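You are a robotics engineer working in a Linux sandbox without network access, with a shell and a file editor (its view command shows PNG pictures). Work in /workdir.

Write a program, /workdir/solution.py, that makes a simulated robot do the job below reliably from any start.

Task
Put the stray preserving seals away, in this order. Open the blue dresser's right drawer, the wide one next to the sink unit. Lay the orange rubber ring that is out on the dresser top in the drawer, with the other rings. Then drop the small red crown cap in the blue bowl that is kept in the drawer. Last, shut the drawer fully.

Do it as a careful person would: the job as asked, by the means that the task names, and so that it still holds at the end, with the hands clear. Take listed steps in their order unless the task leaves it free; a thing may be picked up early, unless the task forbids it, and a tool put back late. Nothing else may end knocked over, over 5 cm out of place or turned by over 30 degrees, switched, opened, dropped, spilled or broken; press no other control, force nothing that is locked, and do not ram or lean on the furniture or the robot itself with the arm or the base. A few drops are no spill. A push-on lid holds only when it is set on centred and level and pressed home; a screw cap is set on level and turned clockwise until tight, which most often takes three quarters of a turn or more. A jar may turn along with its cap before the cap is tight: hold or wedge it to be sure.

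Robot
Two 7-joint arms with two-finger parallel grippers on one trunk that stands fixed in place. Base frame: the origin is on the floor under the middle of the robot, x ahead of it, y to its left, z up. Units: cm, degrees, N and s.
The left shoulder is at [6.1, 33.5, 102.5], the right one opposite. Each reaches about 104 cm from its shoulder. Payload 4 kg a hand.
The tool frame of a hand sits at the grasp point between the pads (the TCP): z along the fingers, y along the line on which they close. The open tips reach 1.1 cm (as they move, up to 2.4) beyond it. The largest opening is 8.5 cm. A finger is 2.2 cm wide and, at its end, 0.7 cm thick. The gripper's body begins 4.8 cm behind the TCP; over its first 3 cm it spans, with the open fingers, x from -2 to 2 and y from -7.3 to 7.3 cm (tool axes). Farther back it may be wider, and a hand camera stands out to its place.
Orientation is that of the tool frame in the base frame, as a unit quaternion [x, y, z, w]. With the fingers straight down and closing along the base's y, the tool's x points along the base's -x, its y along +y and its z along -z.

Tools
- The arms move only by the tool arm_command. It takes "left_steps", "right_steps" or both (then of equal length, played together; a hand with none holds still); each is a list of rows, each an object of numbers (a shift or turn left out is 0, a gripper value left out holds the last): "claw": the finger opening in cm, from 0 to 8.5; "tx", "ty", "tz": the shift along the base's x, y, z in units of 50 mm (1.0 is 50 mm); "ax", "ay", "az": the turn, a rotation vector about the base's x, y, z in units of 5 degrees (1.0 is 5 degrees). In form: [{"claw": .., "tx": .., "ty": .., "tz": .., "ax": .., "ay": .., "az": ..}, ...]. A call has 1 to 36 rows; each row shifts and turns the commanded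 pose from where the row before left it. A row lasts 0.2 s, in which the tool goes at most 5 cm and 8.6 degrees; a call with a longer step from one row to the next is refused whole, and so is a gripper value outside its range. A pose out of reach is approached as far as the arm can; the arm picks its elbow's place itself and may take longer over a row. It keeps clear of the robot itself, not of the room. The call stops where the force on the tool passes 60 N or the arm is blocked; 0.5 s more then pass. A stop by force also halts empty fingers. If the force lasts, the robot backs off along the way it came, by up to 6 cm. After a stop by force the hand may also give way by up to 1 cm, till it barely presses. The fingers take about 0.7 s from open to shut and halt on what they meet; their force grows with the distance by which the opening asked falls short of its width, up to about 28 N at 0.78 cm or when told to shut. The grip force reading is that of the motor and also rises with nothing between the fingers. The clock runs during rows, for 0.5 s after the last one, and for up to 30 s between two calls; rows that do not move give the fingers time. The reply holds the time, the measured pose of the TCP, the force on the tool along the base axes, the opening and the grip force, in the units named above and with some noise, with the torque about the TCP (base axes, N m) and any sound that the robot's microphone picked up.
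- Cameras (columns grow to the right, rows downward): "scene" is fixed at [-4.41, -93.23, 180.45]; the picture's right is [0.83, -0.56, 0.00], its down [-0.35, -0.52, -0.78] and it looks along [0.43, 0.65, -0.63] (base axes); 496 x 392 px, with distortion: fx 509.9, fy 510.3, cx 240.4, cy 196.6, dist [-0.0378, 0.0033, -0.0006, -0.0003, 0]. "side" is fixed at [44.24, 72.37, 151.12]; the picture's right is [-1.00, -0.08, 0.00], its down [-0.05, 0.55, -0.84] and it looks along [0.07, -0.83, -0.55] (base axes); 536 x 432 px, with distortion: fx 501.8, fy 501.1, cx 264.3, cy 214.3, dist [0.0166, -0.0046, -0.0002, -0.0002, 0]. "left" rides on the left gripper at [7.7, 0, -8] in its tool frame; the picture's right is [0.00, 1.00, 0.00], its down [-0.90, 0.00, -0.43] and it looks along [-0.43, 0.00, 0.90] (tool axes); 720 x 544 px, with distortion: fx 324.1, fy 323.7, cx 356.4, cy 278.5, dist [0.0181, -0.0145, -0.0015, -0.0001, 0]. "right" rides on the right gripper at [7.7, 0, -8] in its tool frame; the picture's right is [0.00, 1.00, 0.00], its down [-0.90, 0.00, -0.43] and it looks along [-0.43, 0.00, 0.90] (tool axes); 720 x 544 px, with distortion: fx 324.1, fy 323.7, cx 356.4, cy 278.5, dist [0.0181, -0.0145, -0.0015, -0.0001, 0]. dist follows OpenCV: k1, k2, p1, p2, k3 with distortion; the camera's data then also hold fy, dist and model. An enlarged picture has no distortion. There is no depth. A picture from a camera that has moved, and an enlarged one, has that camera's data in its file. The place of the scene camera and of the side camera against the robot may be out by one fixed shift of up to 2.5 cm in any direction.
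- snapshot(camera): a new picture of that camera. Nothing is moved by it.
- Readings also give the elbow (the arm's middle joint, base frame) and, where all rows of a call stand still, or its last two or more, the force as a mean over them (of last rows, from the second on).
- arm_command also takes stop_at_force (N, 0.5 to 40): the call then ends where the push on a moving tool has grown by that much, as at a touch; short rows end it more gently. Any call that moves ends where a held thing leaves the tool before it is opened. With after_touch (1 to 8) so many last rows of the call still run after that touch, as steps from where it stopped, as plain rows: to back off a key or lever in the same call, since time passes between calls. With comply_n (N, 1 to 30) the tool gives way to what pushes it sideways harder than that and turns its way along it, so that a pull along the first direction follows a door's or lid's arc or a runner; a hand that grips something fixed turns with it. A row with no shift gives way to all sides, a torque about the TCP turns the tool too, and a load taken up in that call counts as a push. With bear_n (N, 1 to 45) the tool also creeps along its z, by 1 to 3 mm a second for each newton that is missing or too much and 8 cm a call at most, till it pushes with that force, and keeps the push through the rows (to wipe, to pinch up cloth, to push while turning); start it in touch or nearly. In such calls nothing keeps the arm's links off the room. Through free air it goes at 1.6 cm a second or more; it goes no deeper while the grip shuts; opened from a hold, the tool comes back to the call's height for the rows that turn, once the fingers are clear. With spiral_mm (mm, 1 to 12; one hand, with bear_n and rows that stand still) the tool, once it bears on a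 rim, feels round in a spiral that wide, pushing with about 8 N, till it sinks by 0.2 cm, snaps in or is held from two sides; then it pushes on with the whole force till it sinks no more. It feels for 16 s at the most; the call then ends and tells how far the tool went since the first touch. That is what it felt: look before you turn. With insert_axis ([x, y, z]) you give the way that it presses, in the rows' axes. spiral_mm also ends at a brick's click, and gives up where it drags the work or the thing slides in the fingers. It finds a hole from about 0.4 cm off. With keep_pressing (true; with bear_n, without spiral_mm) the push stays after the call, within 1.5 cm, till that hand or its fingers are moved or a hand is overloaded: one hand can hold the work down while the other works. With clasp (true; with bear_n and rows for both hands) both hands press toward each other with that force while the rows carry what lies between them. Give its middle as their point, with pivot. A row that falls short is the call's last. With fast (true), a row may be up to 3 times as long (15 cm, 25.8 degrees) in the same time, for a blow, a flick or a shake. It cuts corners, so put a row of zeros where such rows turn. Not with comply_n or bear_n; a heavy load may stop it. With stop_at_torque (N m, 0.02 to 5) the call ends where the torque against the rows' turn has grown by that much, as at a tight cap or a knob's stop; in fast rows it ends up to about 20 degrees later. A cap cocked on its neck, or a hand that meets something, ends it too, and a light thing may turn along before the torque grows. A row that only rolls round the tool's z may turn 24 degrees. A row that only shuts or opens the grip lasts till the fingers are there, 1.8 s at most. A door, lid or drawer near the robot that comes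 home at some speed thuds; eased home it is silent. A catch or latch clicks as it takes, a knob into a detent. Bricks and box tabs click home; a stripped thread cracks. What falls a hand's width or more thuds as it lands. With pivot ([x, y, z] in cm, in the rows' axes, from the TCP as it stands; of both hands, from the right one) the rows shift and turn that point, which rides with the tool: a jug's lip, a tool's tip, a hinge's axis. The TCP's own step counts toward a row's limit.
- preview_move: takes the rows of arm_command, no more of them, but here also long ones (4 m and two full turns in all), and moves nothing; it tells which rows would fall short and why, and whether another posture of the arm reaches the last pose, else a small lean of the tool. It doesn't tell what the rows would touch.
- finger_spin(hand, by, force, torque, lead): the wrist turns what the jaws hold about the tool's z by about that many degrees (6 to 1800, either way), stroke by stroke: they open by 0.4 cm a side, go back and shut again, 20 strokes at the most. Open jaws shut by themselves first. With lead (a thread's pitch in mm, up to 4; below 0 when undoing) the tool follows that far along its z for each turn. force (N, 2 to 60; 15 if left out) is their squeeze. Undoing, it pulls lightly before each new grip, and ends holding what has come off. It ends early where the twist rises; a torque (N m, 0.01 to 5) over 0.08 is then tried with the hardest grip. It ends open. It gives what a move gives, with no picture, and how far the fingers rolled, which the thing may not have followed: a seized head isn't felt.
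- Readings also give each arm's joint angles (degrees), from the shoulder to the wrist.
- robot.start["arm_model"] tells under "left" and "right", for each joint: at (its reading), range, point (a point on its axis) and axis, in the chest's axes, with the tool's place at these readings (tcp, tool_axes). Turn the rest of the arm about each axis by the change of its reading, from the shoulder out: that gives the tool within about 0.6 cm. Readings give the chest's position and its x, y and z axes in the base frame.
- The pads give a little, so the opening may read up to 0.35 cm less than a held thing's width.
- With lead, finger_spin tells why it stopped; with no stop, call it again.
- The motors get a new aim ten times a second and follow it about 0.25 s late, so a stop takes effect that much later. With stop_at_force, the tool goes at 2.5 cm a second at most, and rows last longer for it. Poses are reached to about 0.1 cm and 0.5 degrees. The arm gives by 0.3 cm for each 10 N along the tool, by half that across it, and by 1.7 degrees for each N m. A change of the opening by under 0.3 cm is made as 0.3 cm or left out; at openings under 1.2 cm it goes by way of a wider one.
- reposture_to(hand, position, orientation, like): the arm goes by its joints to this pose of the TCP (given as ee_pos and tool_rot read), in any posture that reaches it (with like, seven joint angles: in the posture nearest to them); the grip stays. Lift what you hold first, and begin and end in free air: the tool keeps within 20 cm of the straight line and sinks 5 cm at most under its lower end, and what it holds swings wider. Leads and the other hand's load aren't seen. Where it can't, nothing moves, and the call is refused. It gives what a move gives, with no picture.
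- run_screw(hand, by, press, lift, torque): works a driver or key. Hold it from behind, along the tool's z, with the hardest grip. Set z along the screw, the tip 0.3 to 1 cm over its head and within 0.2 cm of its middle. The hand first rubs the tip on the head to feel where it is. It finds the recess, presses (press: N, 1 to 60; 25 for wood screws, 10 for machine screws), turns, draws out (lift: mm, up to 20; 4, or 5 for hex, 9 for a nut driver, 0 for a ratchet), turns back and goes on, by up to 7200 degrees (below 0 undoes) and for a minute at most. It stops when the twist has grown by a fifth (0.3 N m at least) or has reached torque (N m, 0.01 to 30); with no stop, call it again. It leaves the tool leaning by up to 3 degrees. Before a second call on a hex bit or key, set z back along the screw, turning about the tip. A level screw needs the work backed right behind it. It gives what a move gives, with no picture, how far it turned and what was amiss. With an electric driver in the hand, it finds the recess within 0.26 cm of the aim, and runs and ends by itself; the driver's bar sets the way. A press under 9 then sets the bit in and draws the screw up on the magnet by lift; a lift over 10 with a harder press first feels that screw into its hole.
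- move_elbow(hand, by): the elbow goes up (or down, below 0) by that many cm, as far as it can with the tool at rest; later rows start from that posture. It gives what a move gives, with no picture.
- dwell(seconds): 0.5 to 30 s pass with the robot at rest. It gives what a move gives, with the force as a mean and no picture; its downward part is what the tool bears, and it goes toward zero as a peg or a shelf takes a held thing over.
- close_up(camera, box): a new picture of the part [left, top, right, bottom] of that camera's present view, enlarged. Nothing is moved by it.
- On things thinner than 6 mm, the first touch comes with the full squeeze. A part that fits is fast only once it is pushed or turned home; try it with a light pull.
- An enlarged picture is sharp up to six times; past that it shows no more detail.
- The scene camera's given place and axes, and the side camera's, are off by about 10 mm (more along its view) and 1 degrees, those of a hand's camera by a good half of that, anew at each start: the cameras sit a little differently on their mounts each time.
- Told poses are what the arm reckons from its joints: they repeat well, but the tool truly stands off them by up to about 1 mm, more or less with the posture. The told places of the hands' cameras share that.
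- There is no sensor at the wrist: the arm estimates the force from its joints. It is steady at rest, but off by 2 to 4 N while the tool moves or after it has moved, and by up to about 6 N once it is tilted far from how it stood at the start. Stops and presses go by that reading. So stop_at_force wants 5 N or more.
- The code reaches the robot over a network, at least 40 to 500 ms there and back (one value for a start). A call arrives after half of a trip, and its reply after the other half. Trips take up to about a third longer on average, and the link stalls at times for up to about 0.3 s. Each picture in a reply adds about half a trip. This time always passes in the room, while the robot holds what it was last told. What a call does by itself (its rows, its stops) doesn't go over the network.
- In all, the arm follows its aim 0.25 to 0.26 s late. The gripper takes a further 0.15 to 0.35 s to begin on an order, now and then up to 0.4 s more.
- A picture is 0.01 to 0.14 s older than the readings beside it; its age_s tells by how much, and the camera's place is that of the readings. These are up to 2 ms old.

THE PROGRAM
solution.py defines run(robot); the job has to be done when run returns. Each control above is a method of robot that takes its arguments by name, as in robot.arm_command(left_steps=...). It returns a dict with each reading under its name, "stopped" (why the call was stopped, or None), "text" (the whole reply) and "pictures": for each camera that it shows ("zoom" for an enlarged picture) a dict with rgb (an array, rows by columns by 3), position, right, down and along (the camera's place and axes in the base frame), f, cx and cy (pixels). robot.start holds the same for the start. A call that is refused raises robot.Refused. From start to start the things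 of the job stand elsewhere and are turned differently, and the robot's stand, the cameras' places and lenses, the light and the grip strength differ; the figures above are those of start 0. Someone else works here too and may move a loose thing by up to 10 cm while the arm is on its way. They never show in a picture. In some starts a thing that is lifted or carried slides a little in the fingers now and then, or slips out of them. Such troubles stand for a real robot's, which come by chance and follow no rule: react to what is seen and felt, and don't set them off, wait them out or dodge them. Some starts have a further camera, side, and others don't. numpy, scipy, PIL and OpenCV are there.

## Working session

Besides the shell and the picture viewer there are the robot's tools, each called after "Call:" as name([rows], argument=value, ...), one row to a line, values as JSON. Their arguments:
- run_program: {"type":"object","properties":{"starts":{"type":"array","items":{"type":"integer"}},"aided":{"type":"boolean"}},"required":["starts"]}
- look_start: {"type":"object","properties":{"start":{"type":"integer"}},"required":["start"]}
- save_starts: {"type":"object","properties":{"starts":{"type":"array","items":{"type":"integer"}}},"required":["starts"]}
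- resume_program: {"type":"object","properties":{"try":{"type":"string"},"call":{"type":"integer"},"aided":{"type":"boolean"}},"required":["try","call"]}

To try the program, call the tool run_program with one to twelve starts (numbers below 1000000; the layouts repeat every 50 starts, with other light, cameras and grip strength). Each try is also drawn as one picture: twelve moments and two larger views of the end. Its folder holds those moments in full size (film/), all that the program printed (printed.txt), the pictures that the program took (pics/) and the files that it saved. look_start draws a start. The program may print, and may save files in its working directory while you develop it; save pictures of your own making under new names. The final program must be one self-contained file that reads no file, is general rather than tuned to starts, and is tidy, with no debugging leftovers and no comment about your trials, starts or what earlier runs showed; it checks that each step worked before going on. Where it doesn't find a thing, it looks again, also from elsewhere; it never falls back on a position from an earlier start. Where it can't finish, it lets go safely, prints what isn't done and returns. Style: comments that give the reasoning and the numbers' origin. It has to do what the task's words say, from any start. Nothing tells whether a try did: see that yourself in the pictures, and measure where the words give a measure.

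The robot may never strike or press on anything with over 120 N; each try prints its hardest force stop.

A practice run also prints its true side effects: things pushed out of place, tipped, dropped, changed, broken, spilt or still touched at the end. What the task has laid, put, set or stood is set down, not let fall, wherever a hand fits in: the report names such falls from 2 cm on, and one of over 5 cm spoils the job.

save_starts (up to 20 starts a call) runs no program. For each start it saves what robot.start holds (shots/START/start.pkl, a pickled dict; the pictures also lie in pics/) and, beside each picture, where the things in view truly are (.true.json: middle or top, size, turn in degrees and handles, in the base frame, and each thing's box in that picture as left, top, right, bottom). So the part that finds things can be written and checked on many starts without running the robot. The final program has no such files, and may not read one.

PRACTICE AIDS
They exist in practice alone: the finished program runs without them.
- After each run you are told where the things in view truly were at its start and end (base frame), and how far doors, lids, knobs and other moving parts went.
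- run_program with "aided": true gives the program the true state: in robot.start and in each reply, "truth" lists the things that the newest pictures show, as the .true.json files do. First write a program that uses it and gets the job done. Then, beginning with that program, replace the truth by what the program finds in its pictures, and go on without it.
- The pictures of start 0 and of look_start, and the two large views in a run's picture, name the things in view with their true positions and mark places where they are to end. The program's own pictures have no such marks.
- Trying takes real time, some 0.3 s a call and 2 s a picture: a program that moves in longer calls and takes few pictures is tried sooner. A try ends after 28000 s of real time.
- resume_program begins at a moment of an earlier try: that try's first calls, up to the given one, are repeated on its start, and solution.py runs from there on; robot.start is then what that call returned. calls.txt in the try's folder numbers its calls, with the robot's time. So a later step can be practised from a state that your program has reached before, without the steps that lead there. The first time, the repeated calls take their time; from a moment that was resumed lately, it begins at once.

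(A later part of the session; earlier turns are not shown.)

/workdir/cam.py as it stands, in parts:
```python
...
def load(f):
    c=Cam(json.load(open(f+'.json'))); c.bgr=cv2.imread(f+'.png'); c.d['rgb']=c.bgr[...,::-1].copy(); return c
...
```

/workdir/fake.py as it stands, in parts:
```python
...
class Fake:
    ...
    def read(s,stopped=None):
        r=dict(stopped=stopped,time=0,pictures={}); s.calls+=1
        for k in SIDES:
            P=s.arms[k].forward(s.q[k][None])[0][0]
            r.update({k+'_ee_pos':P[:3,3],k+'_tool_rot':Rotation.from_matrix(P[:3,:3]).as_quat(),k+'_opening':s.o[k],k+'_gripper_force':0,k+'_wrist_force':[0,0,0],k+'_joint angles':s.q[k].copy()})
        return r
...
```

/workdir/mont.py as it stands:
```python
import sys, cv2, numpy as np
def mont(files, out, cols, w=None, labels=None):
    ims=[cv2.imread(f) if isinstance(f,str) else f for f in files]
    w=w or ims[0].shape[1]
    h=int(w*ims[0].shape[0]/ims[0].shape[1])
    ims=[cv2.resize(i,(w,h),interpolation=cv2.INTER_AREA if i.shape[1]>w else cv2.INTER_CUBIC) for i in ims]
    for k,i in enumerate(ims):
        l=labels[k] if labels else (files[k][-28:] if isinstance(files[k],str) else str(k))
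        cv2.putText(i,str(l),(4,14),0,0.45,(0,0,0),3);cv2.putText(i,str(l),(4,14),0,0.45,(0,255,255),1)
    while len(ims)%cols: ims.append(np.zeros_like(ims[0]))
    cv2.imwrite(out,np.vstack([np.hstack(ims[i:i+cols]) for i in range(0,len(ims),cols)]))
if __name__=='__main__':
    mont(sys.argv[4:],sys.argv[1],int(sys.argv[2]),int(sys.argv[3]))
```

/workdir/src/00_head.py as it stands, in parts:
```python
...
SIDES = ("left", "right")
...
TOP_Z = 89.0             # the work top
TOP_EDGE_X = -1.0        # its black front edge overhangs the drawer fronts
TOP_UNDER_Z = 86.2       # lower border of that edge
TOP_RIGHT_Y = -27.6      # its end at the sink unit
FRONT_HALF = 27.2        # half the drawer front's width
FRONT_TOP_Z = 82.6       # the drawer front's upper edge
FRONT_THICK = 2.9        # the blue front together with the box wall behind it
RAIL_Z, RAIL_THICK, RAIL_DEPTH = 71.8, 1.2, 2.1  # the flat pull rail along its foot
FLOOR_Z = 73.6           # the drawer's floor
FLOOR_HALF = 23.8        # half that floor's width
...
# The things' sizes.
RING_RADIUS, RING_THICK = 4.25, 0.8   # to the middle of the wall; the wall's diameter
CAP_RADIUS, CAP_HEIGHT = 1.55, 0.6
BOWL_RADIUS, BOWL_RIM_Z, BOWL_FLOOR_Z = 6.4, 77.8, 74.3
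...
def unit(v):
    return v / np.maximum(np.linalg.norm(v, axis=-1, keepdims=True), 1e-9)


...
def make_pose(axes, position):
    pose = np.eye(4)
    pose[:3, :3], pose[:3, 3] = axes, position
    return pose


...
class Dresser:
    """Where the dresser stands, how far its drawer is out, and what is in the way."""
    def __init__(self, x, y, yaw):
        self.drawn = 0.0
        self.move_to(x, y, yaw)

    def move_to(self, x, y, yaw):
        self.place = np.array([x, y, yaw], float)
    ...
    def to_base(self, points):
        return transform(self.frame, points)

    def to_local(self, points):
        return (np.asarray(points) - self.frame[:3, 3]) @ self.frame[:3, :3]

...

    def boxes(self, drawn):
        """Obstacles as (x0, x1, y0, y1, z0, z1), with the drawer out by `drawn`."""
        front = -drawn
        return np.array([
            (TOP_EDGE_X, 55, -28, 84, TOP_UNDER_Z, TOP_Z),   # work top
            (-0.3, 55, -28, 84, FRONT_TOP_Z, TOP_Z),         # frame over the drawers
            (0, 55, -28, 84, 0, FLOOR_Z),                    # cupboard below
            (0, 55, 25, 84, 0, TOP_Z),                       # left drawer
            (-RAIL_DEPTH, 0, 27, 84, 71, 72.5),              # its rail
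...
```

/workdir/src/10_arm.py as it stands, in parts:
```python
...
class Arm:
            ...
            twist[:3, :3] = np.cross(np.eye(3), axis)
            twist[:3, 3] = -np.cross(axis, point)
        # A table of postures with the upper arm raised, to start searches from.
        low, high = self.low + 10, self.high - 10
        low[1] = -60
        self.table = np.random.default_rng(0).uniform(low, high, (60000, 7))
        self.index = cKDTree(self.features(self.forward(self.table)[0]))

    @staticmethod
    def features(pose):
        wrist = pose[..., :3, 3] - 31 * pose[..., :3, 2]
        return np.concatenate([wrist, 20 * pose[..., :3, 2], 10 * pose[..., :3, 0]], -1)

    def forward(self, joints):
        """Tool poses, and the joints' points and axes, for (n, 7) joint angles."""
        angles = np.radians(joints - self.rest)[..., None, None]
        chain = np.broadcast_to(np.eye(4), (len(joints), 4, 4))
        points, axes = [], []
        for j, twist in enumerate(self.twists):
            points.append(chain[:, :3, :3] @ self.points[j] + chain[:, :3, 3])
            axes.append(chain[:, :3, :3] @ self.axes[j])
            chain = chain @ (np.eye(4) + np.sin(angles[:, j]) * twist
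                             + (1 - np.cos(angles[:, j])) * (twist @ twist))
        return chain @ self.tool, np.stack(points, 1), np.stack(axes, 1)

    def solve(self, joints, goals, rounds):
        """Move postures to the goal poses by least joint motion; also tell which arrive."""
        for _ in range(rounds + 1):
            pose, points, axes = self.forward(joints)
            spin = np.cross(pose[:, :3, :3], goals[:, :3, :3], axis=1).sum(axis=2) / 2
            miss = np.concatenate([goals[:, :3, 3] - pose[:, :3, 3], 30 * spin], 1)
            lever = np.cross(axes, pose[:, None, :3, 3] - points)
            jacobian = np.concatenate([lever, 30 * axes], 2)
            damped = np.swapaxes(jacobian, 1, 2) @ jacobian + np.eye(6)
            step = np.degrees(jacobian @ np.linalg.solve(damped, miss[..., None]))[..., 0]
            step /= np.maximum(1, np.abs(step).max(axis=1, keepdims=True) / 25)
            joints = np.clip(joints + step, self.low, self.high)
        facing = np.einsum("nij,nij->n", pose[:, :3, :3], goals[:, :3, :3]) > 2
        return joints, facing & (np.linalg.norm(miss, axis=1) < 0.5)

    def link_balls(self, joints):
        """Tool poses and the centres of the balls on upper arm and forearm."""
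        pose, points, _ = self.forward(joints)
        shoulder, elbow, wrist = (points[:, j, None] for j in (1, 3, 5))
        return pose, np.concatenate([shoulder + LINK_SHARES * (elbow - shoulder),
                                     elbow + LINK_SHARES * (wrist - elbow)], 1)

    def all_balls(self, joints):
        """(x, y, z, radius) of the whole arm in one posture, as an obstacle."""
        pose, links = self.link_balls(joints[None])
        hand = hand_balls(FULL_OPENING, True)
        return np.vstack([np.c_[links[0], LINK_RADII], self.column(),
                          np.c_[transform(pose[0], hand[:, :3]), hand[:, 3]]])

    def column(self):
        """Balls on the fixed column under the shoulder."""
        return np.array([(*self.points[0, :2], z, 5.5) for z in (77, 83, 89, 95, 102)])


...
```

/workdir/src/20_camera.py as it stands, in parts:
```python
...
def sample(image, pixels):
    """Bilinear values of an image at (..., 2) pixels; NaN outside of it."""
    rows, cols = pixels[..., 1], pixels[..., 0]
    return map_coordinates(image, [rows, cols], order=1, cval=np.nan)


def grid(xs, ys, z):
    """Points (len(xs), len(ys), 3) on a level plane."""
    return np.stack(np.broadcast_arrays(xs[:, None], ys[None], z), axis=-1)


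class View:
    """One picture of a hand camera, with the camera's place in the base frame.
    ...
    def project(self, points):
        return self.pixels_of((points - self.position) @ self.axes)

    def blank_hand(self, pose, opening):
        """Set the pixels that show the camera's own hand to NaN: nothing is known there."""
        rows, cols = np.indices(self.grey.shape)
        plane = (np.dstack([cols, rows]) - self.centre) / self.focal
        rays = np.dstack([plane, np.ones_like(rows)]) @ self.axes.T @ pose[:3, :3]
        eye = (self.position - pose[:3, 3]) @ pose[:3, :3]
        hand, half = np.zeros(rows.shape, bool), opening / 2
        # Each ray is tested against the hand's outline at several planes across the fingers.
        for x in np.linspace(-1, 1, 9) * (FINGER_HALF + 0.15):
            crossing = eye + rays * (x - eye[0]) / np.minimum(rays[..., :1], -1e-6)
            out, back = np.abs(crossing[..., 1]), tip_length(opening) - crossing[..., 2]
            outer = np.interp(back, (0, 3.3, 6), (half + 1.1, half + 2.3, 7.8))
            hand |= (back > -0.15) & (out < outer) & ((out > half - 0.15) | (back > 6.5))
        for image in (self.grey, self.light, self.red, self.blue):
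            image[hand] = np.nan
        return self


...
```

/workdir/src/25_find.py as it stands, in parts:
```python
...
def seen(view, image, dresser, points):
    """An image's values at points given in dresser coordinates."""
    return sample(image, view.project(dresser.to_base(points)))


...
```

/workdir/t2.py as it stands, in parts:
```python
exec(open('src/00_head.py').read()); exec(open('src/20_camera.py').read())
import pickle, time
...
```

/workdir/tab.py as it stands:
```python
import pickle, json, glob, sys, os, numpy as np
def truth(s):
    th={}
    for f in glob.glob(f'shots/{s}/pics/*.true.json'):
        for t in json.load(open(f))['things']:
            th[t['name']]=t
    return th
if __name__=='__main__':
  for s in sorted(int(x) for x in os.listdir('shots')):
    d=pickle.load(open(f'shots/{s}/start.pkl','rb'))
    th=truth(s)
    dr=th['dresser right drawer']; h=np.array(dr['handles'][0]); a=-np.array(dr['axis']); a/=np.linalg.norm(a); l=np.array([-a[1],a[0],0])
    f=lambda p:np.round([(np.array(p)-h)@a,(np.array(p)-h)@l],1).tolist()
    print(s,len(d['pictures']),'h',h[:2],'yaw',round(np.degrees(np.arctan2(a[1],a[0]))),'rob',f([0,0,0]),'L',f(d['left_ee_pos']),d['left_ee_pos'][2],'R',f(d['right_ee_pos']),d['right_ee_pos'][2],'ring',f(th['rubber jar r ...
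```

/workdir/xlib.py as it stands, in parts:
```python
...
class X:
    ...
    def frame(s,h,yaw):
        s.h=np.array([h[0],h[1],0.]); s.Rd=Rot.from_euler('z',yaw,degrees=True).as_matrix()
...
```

```bash
cd /workdir; f=""; for s in 51 43; do f="$f shots/$s/pics/000_left.png shots/$s/pics/000_right.png"; done; python mont.py v/m1.png 2 600 $f; python tab.py | grep -E "^(1|51) " | cut -c1-250
```

```text
1 4 h [51.  45.2] yaw 45 rob [-68.0, 4.1] L [-10.2, 16.1] 109.99 R [-37.5, -17.9] 116.38 ring [5.4, 15.1] cap [23.8, 14.9] 0 [('descaler', [21.9, 39.7])] [ 0.  1.  0. -0.] [0. 1. 0. 0.]
51 4 h [51.  45.2] yaw 45 rob [-68.0, 4.1] L [2.0, 6.3] 108.16 R [-37.6, -18.1] 111.27 ring [5.4, 15.1] cap [23.8, 14.9] 0 [('descaler', [22.0, 39.8]), ('steel po', [37.0, -13.4])] [-0.  1.  0.  0.] [-0.  1.  0.  0.]
```

View /workdir/v/m1.png

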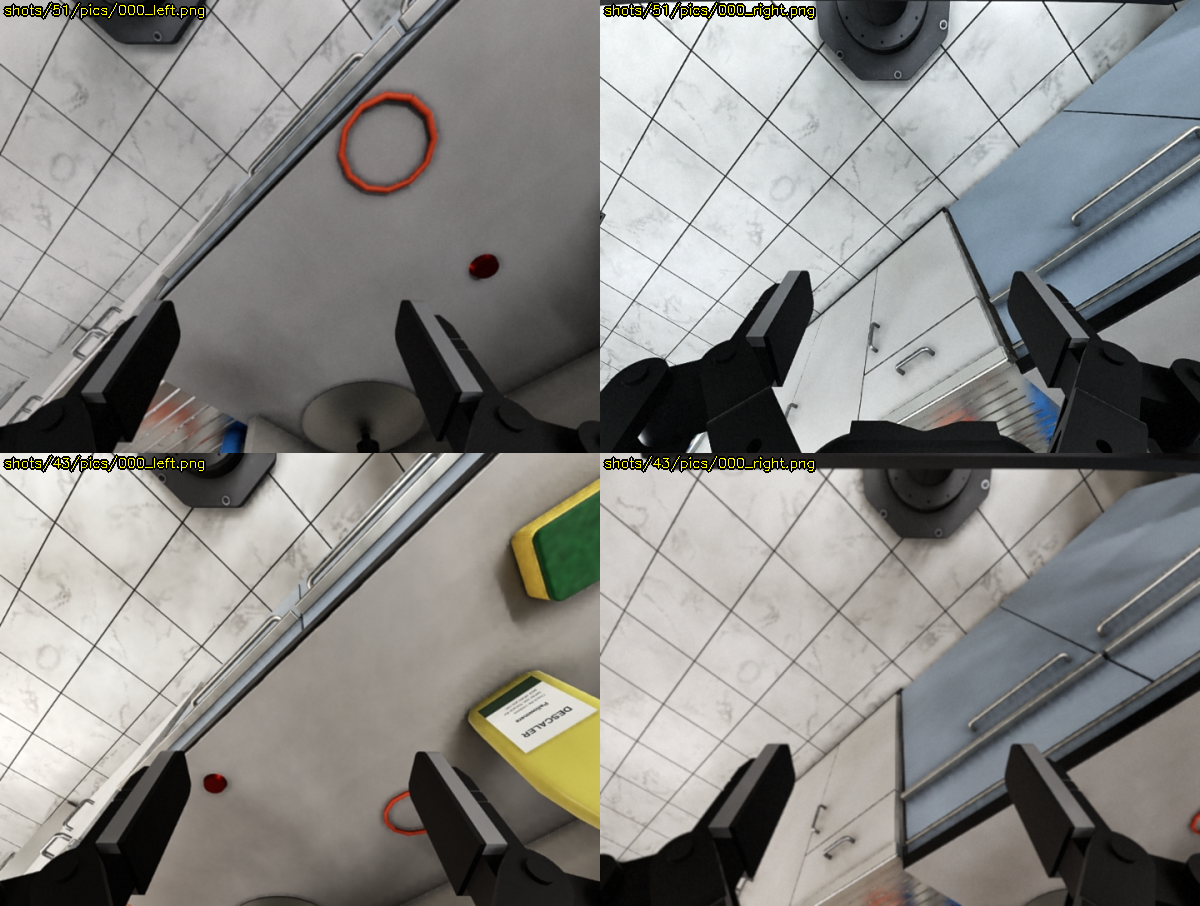

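```bash
cd /workdir; python - <<'E'
s=open('src/00_head.py').read()
a=s.index("    def boxes(self, drawn):")
s=s[:a]+'''    @staticmethod
    def solids(drawn):
        """What hides the inside of the drawer, as boxes (x0, x1, y0, y1, z0, z1)."""
        front = -drawn
        return [
            (TOP_EDGE_X, 55, -28, 84, TOP_UNDER_Z, TOP_Z),   # work top
            (-0.3, 55, -28, 84, FRONT_TOP_Z, TOP_Z),         # frame over the drawers
            (front, front + FRONT_THICK, -FRONT_HALF, FRONT_HALF, 70.8, FRONT_TOP_Z),
            (front, 55, -26, -FLOOR_HALF, 71, 82),           # the drawer's side walls
            (front, 55, FLOOR_HALF, 26, 71, 82),
        ]

    def boxes(self, drawn):
        """All that the arms keep clear of, with the drawer out by `drawn`."""
        front = -drawn
        return np.array(self.solids(drawn) + [
            (front - RAIL_DEPTH, front, -FRONT_HALF, FRONT_HALF, 71.2, 72.4),
            (front, 55, -26, 26, 71, FLOOR_Z + 1),           # floor, with flat things on it
            (0, 55, -28, 84, 0, FLOOR_Z),                    # cupboard below
            (0, 55, 25, 84, 0, TOP_Z),                       # left drawer
            (-RAIL_DEPTH, 0, 27, 84, 71, 72.5),              # its rail
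            (-3.3, 0, -3.5, 58, 64.8, 66.2),                 # door handles
            (12.3, 55, -28, 84, 123, 220),                   # upper cupboard
            (8.5, 13, 20, 35, 126, 145),                     # its handles
            (26.3, 55, -28, 84, 108.5, 124),                 # box under it
            (23.5, 55, 8, 84, 110, 124),                     # scoops under it
            (17, 55, -28, -24, TOP_Z, 124),                  # its side wall
            (28, 44, -22, -5, TOP_Z, 94),                    # low clutter at the back
            (3, 55, 45, 84, TOP_Z, 96),                      # and on the left half
            (*self.bottle, TOP_Z, 111),
            (-2, 60, -200, TOP_RIGHT_Y, 0, 87),              # sink unit
            (-5.5, 0, -200, -40, 50, 78),                    # its handles
            (10, 60, -200, -28, 87, 113),                    # what stands on it
            (-30, 60, 84, 250, 0, 95),                       # table beyond the dresser
        ], np.float32)

    def hides(self, points, eye):
        """Which local points the solids hide from an eye at a place in the base frame."""
        rays = (self.to_local(eye) - points).astype(np.float32)
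        rays[np.abs(rays) < 1e-4] = 1e-4
        hidden = np.zeros(points.shape[:-1], bool)
        for box in np.array(self.solids(self.drawn), np.float32):
            low, high = (box[::2] - points) / rays, (box[1::2] - points) / rays
            enters, leaves = np.minimum(low, high).max(axis=-1), np.maximum(low, high).min(axis=-1)
            hidden |= np.maximum(enters, 0) < np.minimum(leaves, 1)
        return hidden


'''
s=s.replace('''        self.drawn = 0.0
''','''        self.drawn = 0.0
        # Till the spray bottle has been seen, the top's left half counts as taken by it.
        self.bottle = (12, 55, 30, 84)
''')
open('src/00_head.py','w').write(s)
E
cat > src/26_chart.py <<'E'
class Chart:
    """A picture laid flat on a level plane, in which things on that plane keep their shape."""

    CELL = 0.15
    # Against the white of the room, ring and cap measure 0.9 or more in `red` and the
    # bowl 0.8 or more in `blue`; the pale blue fronts stay under 0.45.
    RED, BLUE = 0.45, 0.55

    def __init__(self, view, dresser, z):
        self.z = z
        self.points = grid(np.arange(-40, 48, self.CELL), np.arange(-30, 56, self.CELL), z)
        pixels = view.project(dresser.to_base(self.points))
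        pixels[dresser.hides(self.points.astype(np.float32), view.position)] = -1e4
        self.light = sample(view.light, pixels)
        self.known = np.isfinite(self.light)
        self.red = sample(view.red, pixels) > self.RED
        self.blue = sample(view.blue, pixels) > self.BLUE

    def share(self, mask, inner, outer):
        """For each cell, how much of the band between two radii around it is in a mask."""
        steps = np.arange(-int(outer / self.CELL), int(outer / self.CELL) + 1) * self.CELL
        radius = np.hypot(*np.meshgrid(steps, steps))
        band = ((radius >= inner) & (radius <= outer)).astype(np.float32)
        return cv2.filter2D(mask.astype(np.float32), -1, band / band.sum(),
                            borderType=cv2.BORDER_CONSTANT)

    def circles(self, mask, filled, empty, in_sight):
        """Centres, best first, around which a mask fills one band and leaves others empty.

        At least the share `in_sight` of the filled band has to be in the picture.
        """
        def filling(band):
            return self.share(mask, *band) / np.maximum(self.share(self.known, *band), 0.05)

        score = filling(filled) - np.max([filling(band) for band in empty], axis=0)
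        score[self.share(self.known, *filled) < in_sight] = 0
        centres = []
        while score.max() > 0.6:
            peak = self.points[np.unravel_index(score.argmax(), score.shape)]
            near = np.linalg.norm(self.points - peak, axis=2) < 1.5
            centres.append(self.points[near & (score > score.max() - 0.05)].mean(axis=0))
            print('score %.2f' % score.max(), end=' ')
            score[near] = 0
        return centres


def find_rings(view, dresser, z):
    """Centres of the rings that lie on a surface at height z, or are held level there."""
    chart = Chart(view, dresser, z + RING_THICK / 2)
    wall, inside, outside = ((RING_RADIUS + d - 0.2, RING_RADIUS + d + 0.2) for d in (0, -1.1, 1.1))
    return [np.r_[c[:2], z] for c in chart.circles(chart.red, wall, (inside, outside), 0.4)]


def find_caps(view, dresser, z):
    chart = Chart(view, dresser, z + CAP_HEIGHT / 2)
    around = (CAP_RADIUS + 0.3, CAP_RADIUS + 1.0)
    return [np.r_[c[:2], z] for c in chart.circles(chart.red, (0, CAP_RADIUS), (around,), 0.7)]


def find_bowls(view, dresser):
    """The middle of the bowl's floor, from its rim."""
    chart = Chart(view, dresser, BOWL_RIM_Z)
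    inside, outside = (BOWL_RADIUS - 1.2, BOWL_RADIUS), (BOWL_RADIUS, BOWL_RADIUS + 1.2)
    return [np.r_[c[:2], BOWL_FLOOR_Z] for c in chart.circles(chart.blue, inside, (outside,), 0.5)]


E
cat > t4.py <<'E'
for f in('00_head','20_camera','25_find','26_chart'): exec(open(f'src/{f}.py').read())
import pickle, time, sys, os, glob
np.set_printoptions(precision=2,suppress=True,linewidth=150)
es=pickle.load(open('es2.pkl','rb'))
for f in sorted(glob.glob('runs/008_start0/view*.pkl')):
    r=pickle.load(open(f,'rb')); t=time.time()
    v=View(r['picture'],es[0,r['side']]).blank_hand(r['pose'],r['opening']); D=Dresser(*r['place']); D.drawn=r['drawn'] if r['drawn']<20 else 29.67
    T=lambda n:[D.to_local(t['centre']) for t in r['truth'] if t['name']==n]
    print('\n',f[-6:-4],end=' ')
    for name,tn,fn,z in(('R','rubber jar ring',find_rings,TOP_Z),('r','rubber jar ring',find_rings,FLOOR_Z),('C','red crown cap',find_caps,TOP_Z),('c','red crown cap',find_caps,BOWL_FLOOR_Z),('b','kernel bowl',lambda v,D,z:find_bowls(v,D),0)):
        for c in fn(v,D,z):
            tt=min(T(tn)+[np.zeros(3)],key=lambda p:np.linalg.norm(p-c)); e=(c-tt)[:2]
            print(name,e if np.abs(e).max()<2 else ('?',c),end=' ')
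    print('%.1f'%(time.time()-t),end='')
E
OMP_NUM_THREADS=1 python t4.py | sed 's/score //g'
```

```text
 01 0.96 R [-0.63 -0.23] 0.95 C [-0.47 -0.07] 1.4
 02 1.3
 03 1.00 r [ 0.05 -0.15] 1.3
 04 0.87 0.84 0.82 0.71 r ('?', array([-1.6, 18.3, 73.6])) r [-0.05 -0.1 ] r [-0.13 -0.03] r [-0.13 -0.18] 0.94 b [0.01 0.02] 1.4
 05 0.95 R [-0.45 -0.25] 0.95 0.91 0.77 0.76 r ('?', array([ 5.2,  8.5, 73.6])) r ('?', array([-1.87, 18.21, 73.6 ])) r [-0.13 -0.03] r [-0.08 -0.13] 0.94 C [-0.43 -0.18] 0.78 b [-0.25 -0.03] 1.4
 06 0.88 R [-0.18 -0.08] 1.3
 07 0.88 R [-0.25 -0.08] 1.3
 08 1.3
 09 0.96 C [-0.17  0.08] 1.3
 10 0.96 R [-0.03 -0.35] 0.79 C [-0.08  0.55] 1.3
 11 0.88 R [-0.28 -0.05] 0.96 C [-0.19 -0.05] 1.3
 12 0.95 R [-0.35 -0.2 ] 0.95 0.89 0.79 0.77 r [-0.03 -0.05] r [-0.38 -0.28] r [-0.13 -0.03] r [-0.21 -0.08] 0.94 C [-0.45 -0.05] 0.77 b [-0.3   0.09] 1.4
 13 0.87 R [-0.15 -0.1 ] 0.96 C [-0.06  0.07] 1.3
 14 0.87 R [-0.15 -0.  ] 0.97 C [-0.02 -0.03] 1.3
 15 0.95 C [-0.03  0.01] 1.3
 16 0.79 0.76 0.75 0.71 r [0.07 0.02] r [0.07 0.02] r [0.1  0.05] r [ 0.02 -0.03] 1.4
 17 0.93 0.91 0.85 r [-0.38  0.22] r [-0.15  0.1 ] r [ 0.02 -0.03] 1.3
 18 0.88 0.84 0.80 0.79 0.71 r [0.07 0.02] r [ 0.2 -0. ] r [-0.13  0.02] r [0.05 0.1 ] r [-0.02 -0.04] 1.4
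 19 0.88 0.86 0.80 0.78 0.74 r ('?', array([-1.38, 18.45, 73.6 ])) r [0.15 0.02] r [0.02 0.02] r [ 0.02 -0.03] r [ 0.02 -0.18] 0.93 b [ 0.17 -0.03] 1.4
 20 0.87 0.72 0.70 0.68 0.60 r ('?', array([ 5.45,  8.4 , 73.6 ])) r [ 0.02 -0.13] r [ 0.09 -0.23] r [ 0.1  -0.14] r [ 0.07 -0.2 ] 0.87 C [-0.08 -0.28] 0.81 b [-0.17 -0.16] 1.4
 21 0.91 C [-0.   -0.09] 1.3
 22 0.91 C [-0.   -0.13] 1.2
 23 0.87 C [-0.58 -0.08] 1.3
 24 0.97 0.88 0.83 r [ 0.08 -0.29] r [-0.05 -0.4 ] r [-0.05 -0.25] 0.65 b [-0.2  -0.18] 1.3
 25 0.96 r [-0.15 -0.2 ] 0.94 c [0.27 0.07] 0.65 b [-0.33 -0.05] 1.3
 26 0.97 0.82 0.76 r [ 0.05 -0.31] r [-0.08 -0.2 ] r [-0.28 -0.55] 0.79 c [-0.24 -0.17] 0.75 b [-0.2  -0.13] 1.4
 27 0.88 0.83 0.80 0.77 0.72 r [ 0.22 -0.05] r ('?', array([-1.35, 18.35, 73.6 ])) r [ 0.02 -0.13] r [ 0.13 -0.04] r [ 0.02 -0.18] 0.79 c [-0.02 -0.03] 0.95 b [ 0.25 -0.14] 1.4
 28 1.4
```

```bash
cd /workdir; cat > t5.py <<'E'
for f in('00_head','20_camera','25_find','26_chart'): exec(open(f'src/{f}.py').read())
import pickle, time, sys, os, glob
from mont import mont
np.set_printoptions(precision=2,suppress=True,linewidth=170)
es=pickle.load(open('es2.pkl','rb')); print(np.mean(list(es.values()),0), np.median(list(es.values()),0), np.std(list(es.values()),0))
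ims=[]
for n,z,name,rr in((13,89.3,'rubber jar ring',(3.4,5.1)),(18,73.9,'rubber jar ring',(3.4,5.1)),(19,73.9,'rubber jar ring',(3.4,5.1)),(20,73.9,'rubber jar ring',(3.4,5.1)),(21,89.3,'red crown cap',(.9,2.4)),(1,89.3,'red crown cap',(.9,2.4)),(19,77.8,'kernel bowl',(5.6,7.5)),(24,77.8,'kernel bowl',(5.6,7.5)),(20,77.8,'kernel bowl',(5.6,7.5))):
    r=pickle.load(open(f'runs/008_start0/view{n:02d}.pkl','rb'))
    v=View(r['picture'],es[0,r['side']]).blank_hand(r['pose'],r['opening']); D=Dresser(*r['place']); D.drawn=29.67
    c=[D.to_local(t['centre']) for t in r['truth'] if t['name']==name and abs(t['centre'][2]-z)<3][0]
    a=np.linspace(0,6.28,200); R=np.arange(*rr,.1); im=v.blue if 'bowl' in name else v.red
    P=np.stack([c[0]+R[:,None]*np.cos(a),c[1]+R[:,None]*np.sin(a),0*R[:,None]*a+z],-1)
    print(n,name,R[0],np.nanmedian(seen(v,im,D,P),1))
    P=grid(np.arange(8,-8,-.05)+c[0],np.arange(8,-8,-.05)+c[1],z); 
    ims.append(cv2.applyColorMap(np.clip(np.nan_to_num(seen(v,im,D,P))*200+40,0,255).astype(np.uint8),cv2.COLORMAP_JET))
    cv2.circle(ims[-1],(160,160),int(20*(6.4 if 'bowl' in name else 4.25 if 'ring' in name else 1.55)),(255,255,255))
mont(ims,'v/m1.png',5)
print([t for t in r['truth'] if 'bowl' in t['name'] or 'ring' in t['name']][:2])
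E
OMP_NUM_THREADS=1 python t5.py
```

```text
[ 0.07  0.1   0.05 -0.08  0.1   0.  ] [ 0.12  0.03  0.09 -0.06  0.1  -0.01] [0.34 0.33 0.7  0.29 0.26 0.33]
13 rubber jar ring 3.4 [0.03 0.04 0.08 0.36 0.8  0.97 0.99 1.01 0.97 0.85 0.47 0.13 0.04 0.03 0.02 0.02 0.02]
18 rubber jar ring 3.4 [0.03 0.05 0.08 0.19 0.46 0.81 0.97 1.02 0.97 0.7  0.36 0.14 0.06 0.04 0.03 0.03 0.02]
19 rubber jar ring 3.4 [0.05 0.07 0.12 0.24 0.45 0.71 0.9  0.95 0.89 0.67 0.41 0.21 0.1  0.06 0.05 0.04 0.04]
20 rubber jar ring 3.4 [0.03 0.06 0.12 0.22 0.36 0.53 0.64 0.67 0.65 0.5  0.33 0.19 0.1  0.05 0.03 0.02 0.02]
21 red crown cap 0.9 [1.46 1.46 1.45 1.41 1.28 0.94 0.36 0.07 0.02 0.02 0.01 0.01 0.01 0.01 0.01]
1 red crown cap 0.9 [1.22 1.18 1.05 0.81 0.49 0.28 0.17 0.1  0.06 0.05 0.04 0.03 0.03 0.03 0.03]
19 kernel bowl 5.6 [ 0.79  0.79  0.78  0.77  0.75  0.73  0.66  0.55  0.4   0.21  0.06 -0.05 -0.1  -0.11 -0.11 -0.11 -0.11 -0.11 -0.11 -0.11]
24 kernel bowl 5.6 [ 0.71  0.71  0.7   0.7   0.68  0.61  0.47  0.29  0.11 -0.02 -0.05 -0.06 -0.09 -0.1  -0.1  -0.1  -0.11 -0.11 -0.11 -0.11]
20 kernel bowl 5.6 [ 0.72  0.71  0.7   0.67  0.63  0.57  0.5   0.41  0.34  0.29  0.22  0.15  0.09  0.04 -0.02 -0.07 -0.08 -0.09 -0.09 -0.09]
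[{'name': 'rubber jar ring', 'centre': [46.9, 7.5, 73.9], 'size': [9.3, 9.3, 0.8], 'yaw': 74.0, 'tilt': 0, 'foot_top_z': [73.5, 74.3]}, {'name': 'kernel bowl', 'centre': [60.4, -24.7, 75.7], 'size': [13.0, 12.7, 4.2], 'yaw': 164.0, 'tilt': 0, 'foot_top_z': [73.6, 77.8]}]
```

View /workdir/v/m1.png

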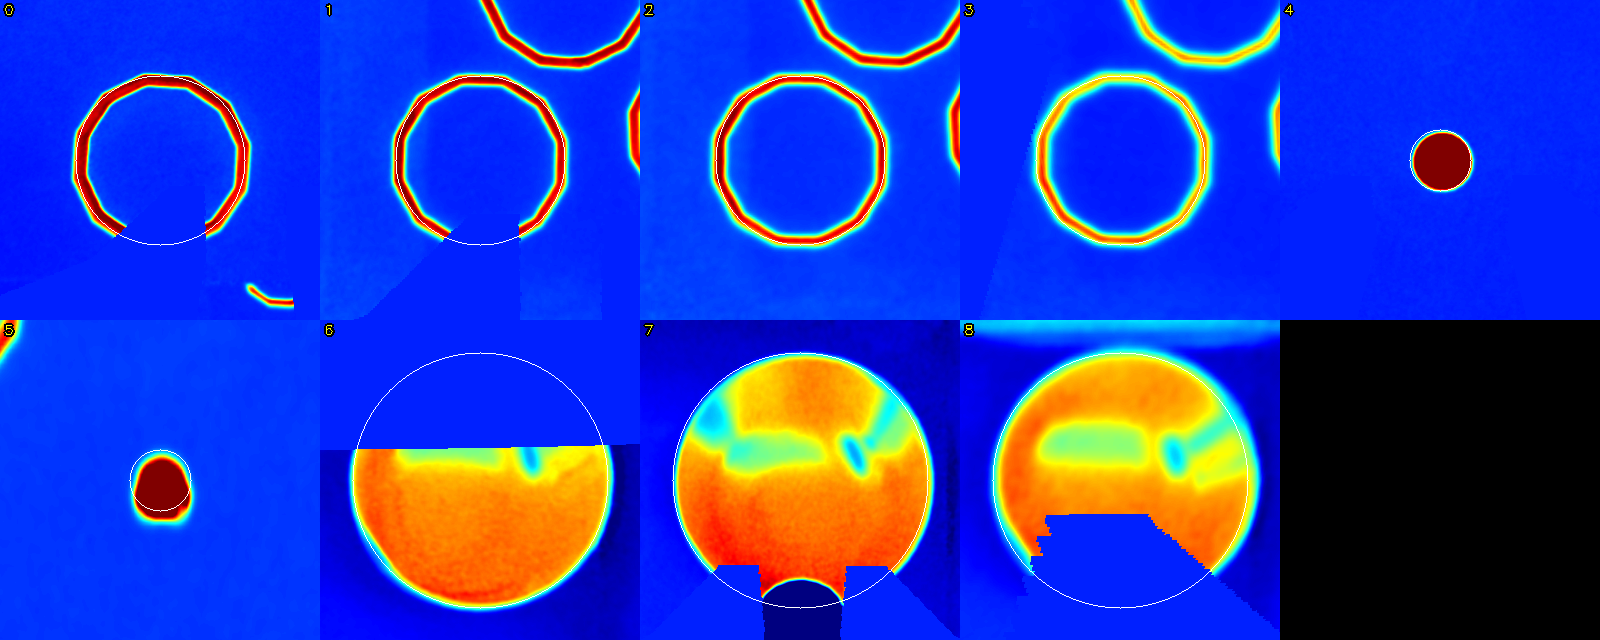

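```bash
cd /workdir; sed -i 's/^RING_RADIUS, RING_THICK = 4.25, 0.8 /RING_RADIUS, RING_THICK = 4.1, 0.6  /; s/^CAP_RADIUS, CAP_HEIGHT = 1.55, 0.6/CAP_RADIUS, CAP_HEIGHT = 1.5, 0.6/' src/00_head.py
python - <<'E'
s=open('src/26_chart.py').read()
a=s.index("    # Against the white"); b=s.index("    def __init__")
s=s[:a]+'''    # Against the white of the room, ring and cap measure 0.6 to 1.5 in `red`, and the
    # glossy bowl 0.3 to 0.8 in `blue`; top and drawer lining stay within 0.1 of zero.
    RED, BLUE = 0.33, 0.22

'''+s[b:]
open('src/26_chart.py','w').write(s)
E
cat > t6.py <<'E'
for f in('00_head','20_camera','25_find','26_chart'): exec(open(f'src/{f}.py').read())
import pickle, time, sys, os, json
from tab import truth
np.set_printoptions(precision=2,suppress=True,linewidth=150)
es=pickle.load(open('es2.pkl','rb'))
for s in (map(int,sys.argv[1:]) if sys.argv[1:] else sorted(int(x) for x in os.listdir('shots'))):
    d=pickle.load(open(f'shots/{s}/start.pkl','rb')); th=truth(s)
    dr=th['dresser right drawer']; a=unit(-np.array(dr['axis'])); o=np.array(dr['handles'][0])+1.5*a
    D=Dresser(o[0],o[1],np.degrees(np.arctan2(a[1],a[0]))); print('\n',s,end=' ')
    for h in SIDES:
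        pose=make_pose(Rotation.from_quat(d[h+'_tool_rot']).as_matrix(),d[h+'_ee_pos'])
        v=View(d['pictures'][h],es[s,h]).blank_hand(pose,d[h+'_opening']); print('|',end=' ')
        for name,tn,fn,rad in(('R','rubber jar ring',find_rings,4.1),('C','red crown cap',find_caps,1.0)):
            tt=D.to_local(th[tn]['centre']); a=np.linspace(0,6.28,40); vis=np.isfinite(seen(v,v.red,D,tt+rad*np.c_[np.cos(a),np.sin(a),0*a])).mean()
            got=fn(v,D,TOP_Z)
            for c in got:
                e=(c-tt)[:2]; print(name,'%.1f'%np.linalg.norm(e) if np.abs(e).max()<2 else ('FALSE',c),end=' ')
            if not got and vis>(.45 if name=='R' else .9): print(name,'MISS %.2f'%vis,end=' ')
E
OMP_NUM_THREADS=1 python t6.py | sed 's/score //g'
```

```text
 0 | 1.00 R 0.2 0.96 C 0.5 | 1.00 R 0.2 0.96 C 0.3 
 1 | 1.00 R 0.1 | 
 2 | 1.00 R 0.1 0.96 C 0.5 | 0.89 C 0.4 
 3 | 1.00 R 0.3 | 0.99 R 0.1 0.96 C 0.2 
 4 | 1.00 R 0.1 | 1.00 R 0.2 0.99 C 0.1 
 5 | 1.00 R 0.2 0.97 C 0.2 | 1.00 R 0.2 
 6 | 1.00 R 0.2 0.92 C 0.1 | 
 7 | 1.00 R 0.2 0.93 C 0.2 | 
 8 | 1.00 R 0.3 0.92 C 0.1 | 0.97 C 0.5 
 9 | 1.00 R 0.4 0.99 C 0.2 | 1.00 R 0.2 
 10 | R MISS 0.80 0.98 C 0.5 | 0.96 C 0.2 
 11 | 1.00 R 0.3 0.93 C 0.2 | 
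 12 | 0.96 R 0.2 0.97 C 0.2 | 
 13 | 1.00 R 0.1 0.97 C 0.1 | 1.00 R 0.4 
 14 | 1.00 R 0.5 0.95 C 0.3 | 0.97 C 0.1 
 15 | 1.00 R 0.0 0.94 C 0.3 | 1.00 R 0.3 
 16 | 1.00 R 0.1 0.99 C 0.2 | 0.98 C 0.5 
 17 | 1.00 R 0.4 0.98 C 0.5 | 1.00 R 0.4 
 18 | 1.00 R 0.1 0.92 C 0.4 | 1.00 R 0.3 
 19 | 0.94 R 0.2 0.97 C 0.5 | 
 20 | 1.00 R 0.1 0.73 C 0.8 | 0.76 C 0.9 
 21 | 1.00 R 0.2 0.93 C 0.6 | 
 22 | 1.00 R 0.2 0.96 C 0.6 | 0.95 C 1.2 
 23 | 1.00 R 0.1 0.97 C 0.5 | 1.00 R 0.1 
 24 | 1.00 R 0.1 0.97 C 0.1 | 1.00 R 0.2 
 25 | 1.00 R 0.5 0.89 C 0.2 | 
 26 | 1.00 R 0.3 | 1.00 R 0.3 0.93 C 0.2 
 27 | 1.00 R 0.4 0.96 C 0.1 | 
 28 | 1.00 R 0.1 | 1.00 R 0.2 
 29 | 1.00 R 0.8 0.97 C 0.2 | 0.90 R 0.2 0.96 C 0.1 
 30 | 0.99 R 0.5 0.97 C 0.1 | 
 31 | 1.00 R 0.4 0.95 C 0.2 | 0.94 C 0.1 
 32 | 1.00 R 0.2 0.96 C 0.2 | 0.74 C ('FALSE', array([12.26, 33.66, 89.  ])) 
 33 | 1.00 R 0.0 | 0.93 C 0.2 
 34 | 1.00 R 0.4 0.89 C 0.4 | 0.87 C 0.2 
 35 | 1.00 R 0.1 0.99 C 0.3 | 
 36 | 0.75 R 0.2 0.97 0.67 C 0.4 C ('FALSE', array([-25.39,  54.81,  89.  ])) | 0.62 R 0.3 0.98 C 0.1 
 37 | 1.00 R 0.1 0.94 C 0.3 | 
 38 | 0.60 R 0.1 0.99 C 0.2 | 1.00 R 0.6 
 39 | 1.00 R 0.1 0.88 C 0.5 | 0.94 C 0.1 
 40 | 0.98 R 0.2 0.96 C 0.4 | 0.99 R 0.3 
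 41 | 1.00 R 0.2 | 
 42 | 1.00 R 0.2 0.92 C 0.3 | 1.00 R 0.1 
 43 | 1.00 R 0.2 0.97 C 0.1 | 
 44 | 1.00 R 0.1 0.92 C 0.3 | 0.95 C 0.6 
 45 | 1.00 R 0.2 0.96 C 0.5 | 1.00 R 0.3 0.92 C 0.3 
 46 | 1.00 R 0.3 0.92 C 0.2 | 0.90 C 0.2 
 47 | 0.99 R 0.7 0.92 C 0.2 | 0.95 C 0.1 
 48 | 1.00 R 0.2 | 
 49 | 1.00 R 0.3 0.97 C 0.2 | 0.96 C 0.2 
 50 | 0.76 R 0.5 0.96 C 0.1 | 0.91 R 0.3 0.97 C 0.5 
 51 | 1.00 R 0.0 0.99 C 0.1 | 
 53 | | 1.00 R 0.3 0.94 C 0.3 
```

```bash
cd /workdir; cat > t7.py <<'E'
for f in('00_head','20_camera','25_find','26_chart'): exec(open(f'src/{f}.py').read())
import pickle, time, sys, os, json
from tab import truth
from mont import mont
es=pickle.load(open('es2.pkl','rb')); ims=[]
for s,h,tn in((10,'left','rubber jar ring'),(36,'left','rubber jar ring'),(38,'left','rubber jar ring'),(50,'left','rubber jar ring'),(20,'left','red crown cap'),(32,'right','rubber jar ring')):
    d=pickle.load(open(f'shots/{s}/start.pkl','rb')); th=truth(s)
    dr=th['dresser right drawer']; a=unit(-np.array(dr['axis'])); o=np.array(dr['handles'][0])+1.5*a
    D=Dresser(o[0],o[1],np.degrees(np.arctan2(a[1],a[0])))
    pose=make_pose(Rotation.from_quat(d[h+'_tool_rot']).as_matrix(),d[h+'_ee_pos'])
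    v=View(d['pictures'][h],es[s,h]).blank_hand(pose,d[h+'_opening']); c=D.to_local(th[tn]['centre'])
    P=grid(np.arange(8,-8,-.06)+c[0],np.arange(8,-8,-.06)+c[1],89.3); rgb=d['pictures'][h]['rgb'].astype(np.float32)
    ims.append(np.nan_to_num(np.dstack([seen(v,rgb[...,k],D,P) for k in(2,1,0)])).astype(np.uint8))
    ims.append(cv2.applyColorMap(np.clip(np.nan_to_num(seen(v,v.red,D,P),nan=-1)*200+40,0,255).astype(np.uint8),cv2.COLORMAP_JET))
mont(ims[::2]+ims[1::2],'v/m1.png',6)
E
python t7.py
```

```text
(no output)
```

View /workdir/v/m1.png

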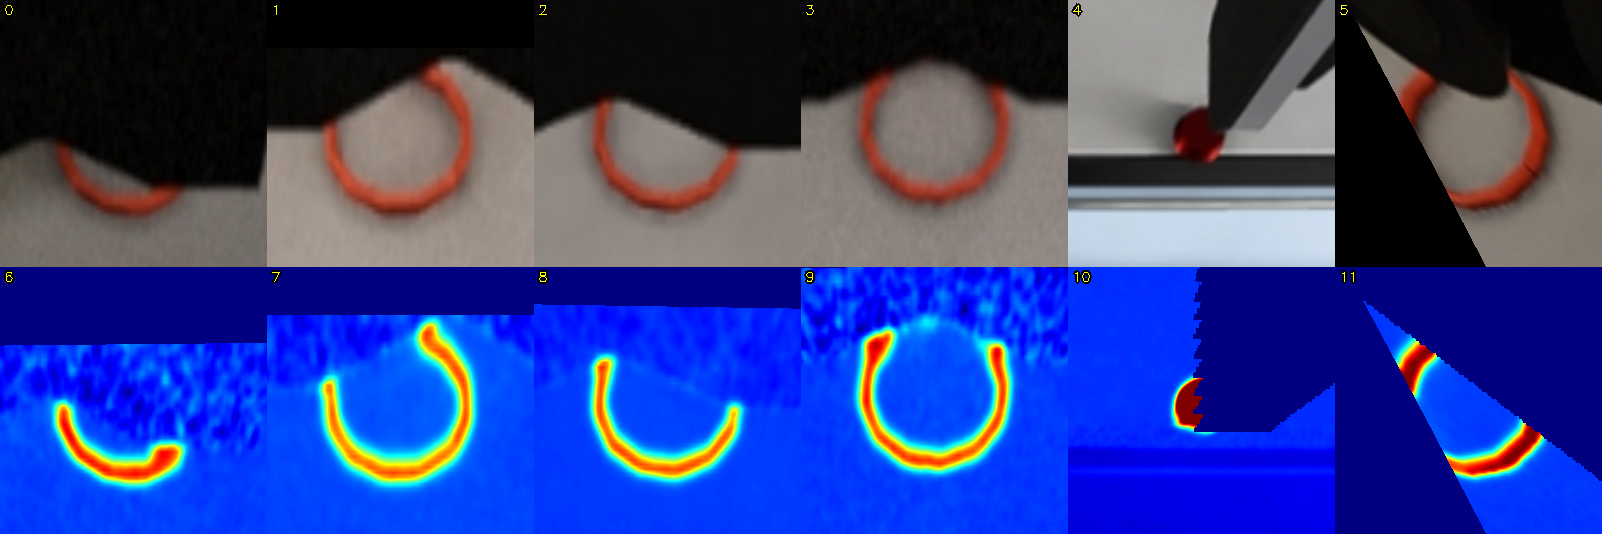

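```bash
cd /workdir; sed -i 's/((out > half - 0.15) | (back > 6.5))/((out > half - 0.15) | (crossing[..., 2] < -3.8))/' src/20_camera.py
cat > t8.py <<'E'
for f in('00_head','20_camera','25_find','26_chart'): exec(open(f'src/{f}.py').read())
import pickle, time, sys, os, glob
from mont import mont
np.set_printoptions(precision=2,suppress=True,linewidth=170)
es=pickle.load(open('es2.pkl','rb')); ims=[]
for n in (3,4,19,27,18,20):
    r=pickle.load(open(f'runs/008_start0/view{n:02d}.pkl','rb'))
    v=View(r['picture'],es[0,r['side']]); D=Dresser(*r['place']); d=29.67 if n>3 else 8.42
    P=grid(np.arange(6,-4,-.025)-d,np.arange(16,10,-.025),82.6); rgb=r['picture']['rgb'].astype(np.float32)
    im=np.nan_to_num(np.dstack([seen(v,rgb[...,k],D,P) for k in(2,1,0)])).astype(np.uint8)
    for x in range(-3,6): cv2.line(im,(0,int((6-x)*40)),(20,int((6-x)*40)),(0,0,255)); cv2.putText(im,str(x),(22,int((6-x)*40)+4),0,.4,(0,0,255))
    ims.append(im); print(n,D.to_local(v.position)+[d,0,0], np.nanmedian(seen(v,v.blue,D,grid(np.arange(-1,3.6,.25)-d,np.arange(-20,20.),82.6)),1))
mont(ims,'v/m1.png',6)
E
python t8.py
```

```text
3 [-5.31  0.01 95.85] [ 0.05  0.06  0.06  0.06  0.04  0.06  0.06  0.07  0.07  0.06 -0.01 -0.24 -0.24 -0.23 -0.22 -0.22 -0.22 -0.21 -0.21]
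4 [  9.25   0.14 108.82] [ 0.02  0.02  0.02  0.02  0.05  0.13  0.14  0.14  0.14  0.14  0.15  0.13  0.04  0.01 -0.13 -0.12 -0.16 -0.22 -0.24]
19 [  9.06   0.1  109.38] [ 0.04  0.04  0.04  0.04  0.07  0.14  0.16  0.16  0.16  0.16  0.16  0.17  0.08  0.04 -0.06 -0.09 -0.12 -0.18 -0.21]
27 [  9.02   0.   109.37] [ 0.05  0.05  0.05  0.05  0.06  0.13  0.17  0.16  0.16  0.17  0.17  0.17  0.1   0.05 -0.04 -0.09 -0.11 -0.16 -0.21]
18 [18.02 12.78 97.91] [0.05 0.05 0.06 0.05 0.06 0.08 0.12 0.09 0.1  0.11 0.06 0.08 0.12 0.09 0.08 0.08 0.08 0.06 0.06]
20 [  8.37   4.98 122.18] [  nan  0.11  0.1   0.1   0.1   0.11  0.13  0.13  0.15  0.14  0.16  0.13  0.08 -0.02 -0.06 -0.08 -0.14 -0.18 -0.17]/workdir/t8.py:12: RuntimeWarning: All-NaN slice encountered
  ims.append(im); print(n,D.to_local(v.position)+[d,0,0], np.nanmedian(seen(v,v.blue,D,grid(np.arange(-1,3.6,.25)-d,np.arange(-20,20.),82.6)),1))
```

View /workdir/v/m1.png

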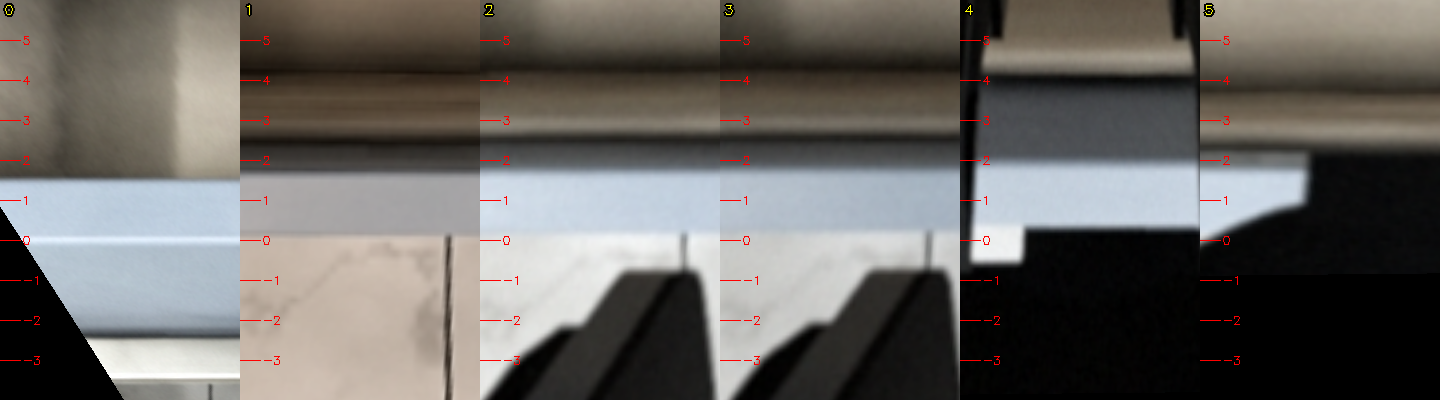

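```bash
cd /workdir; python - <<'E'
from tab import *
for s in range(50):
    th=truth(s); dr=th['dresser right drawer']; a=-np.array(dr['axis']); a/=np.linalg.norm(a); l=np.array([-a[1],a[0],0]); h=np.array(dr['handles'][0])+1.5*a
    f=lambda p:np.round([(np.array(p)-h)@a,(np.array(p)-h)@l],1).tolist()
    r=f(th['rubber jar ring']['centre']); c=f(th['red crown cap']['centre'])
    b=[t for n,t in th.items() if 'descaler' in n]
    if r[1]>24 or c[1]>22: print(s,'ring',r,'cap',c,'rob',f([0,0,0]),[(f(t['centre']),t['size'],t['yaw']) for t in b])
E
```

```text
4 ring [8.3, 35.8] cap [5.4, 4.1] rob [-59.5, 14.1] []
5 ring [6.8, 29.4] cap [13.6, 11.4] rob [-64.5, 9.1] []
8 ring [4.4, 24.5] cap [12.7, 8.1] rob [-69.5, -0.8] []
9 ring [21.1, 7.6] cap [2.7, 27.3] rob [-69.5, 4.2] []
11 ring [7.6, 29.6] cap [20.3, 17.3] rob [-74.5, 4.2] []
12 ring [23.4, 25.1] cap [11.0, 13.8] rob [-69.5, 9.2] []
13 ring [2.7, 29.2] cap [19.2, 14.7] rob [-59.5, 4.1] []Traceback (most recent call last):
  File "<stdin>", line 7, in <module>
KeyError: 'size'
```

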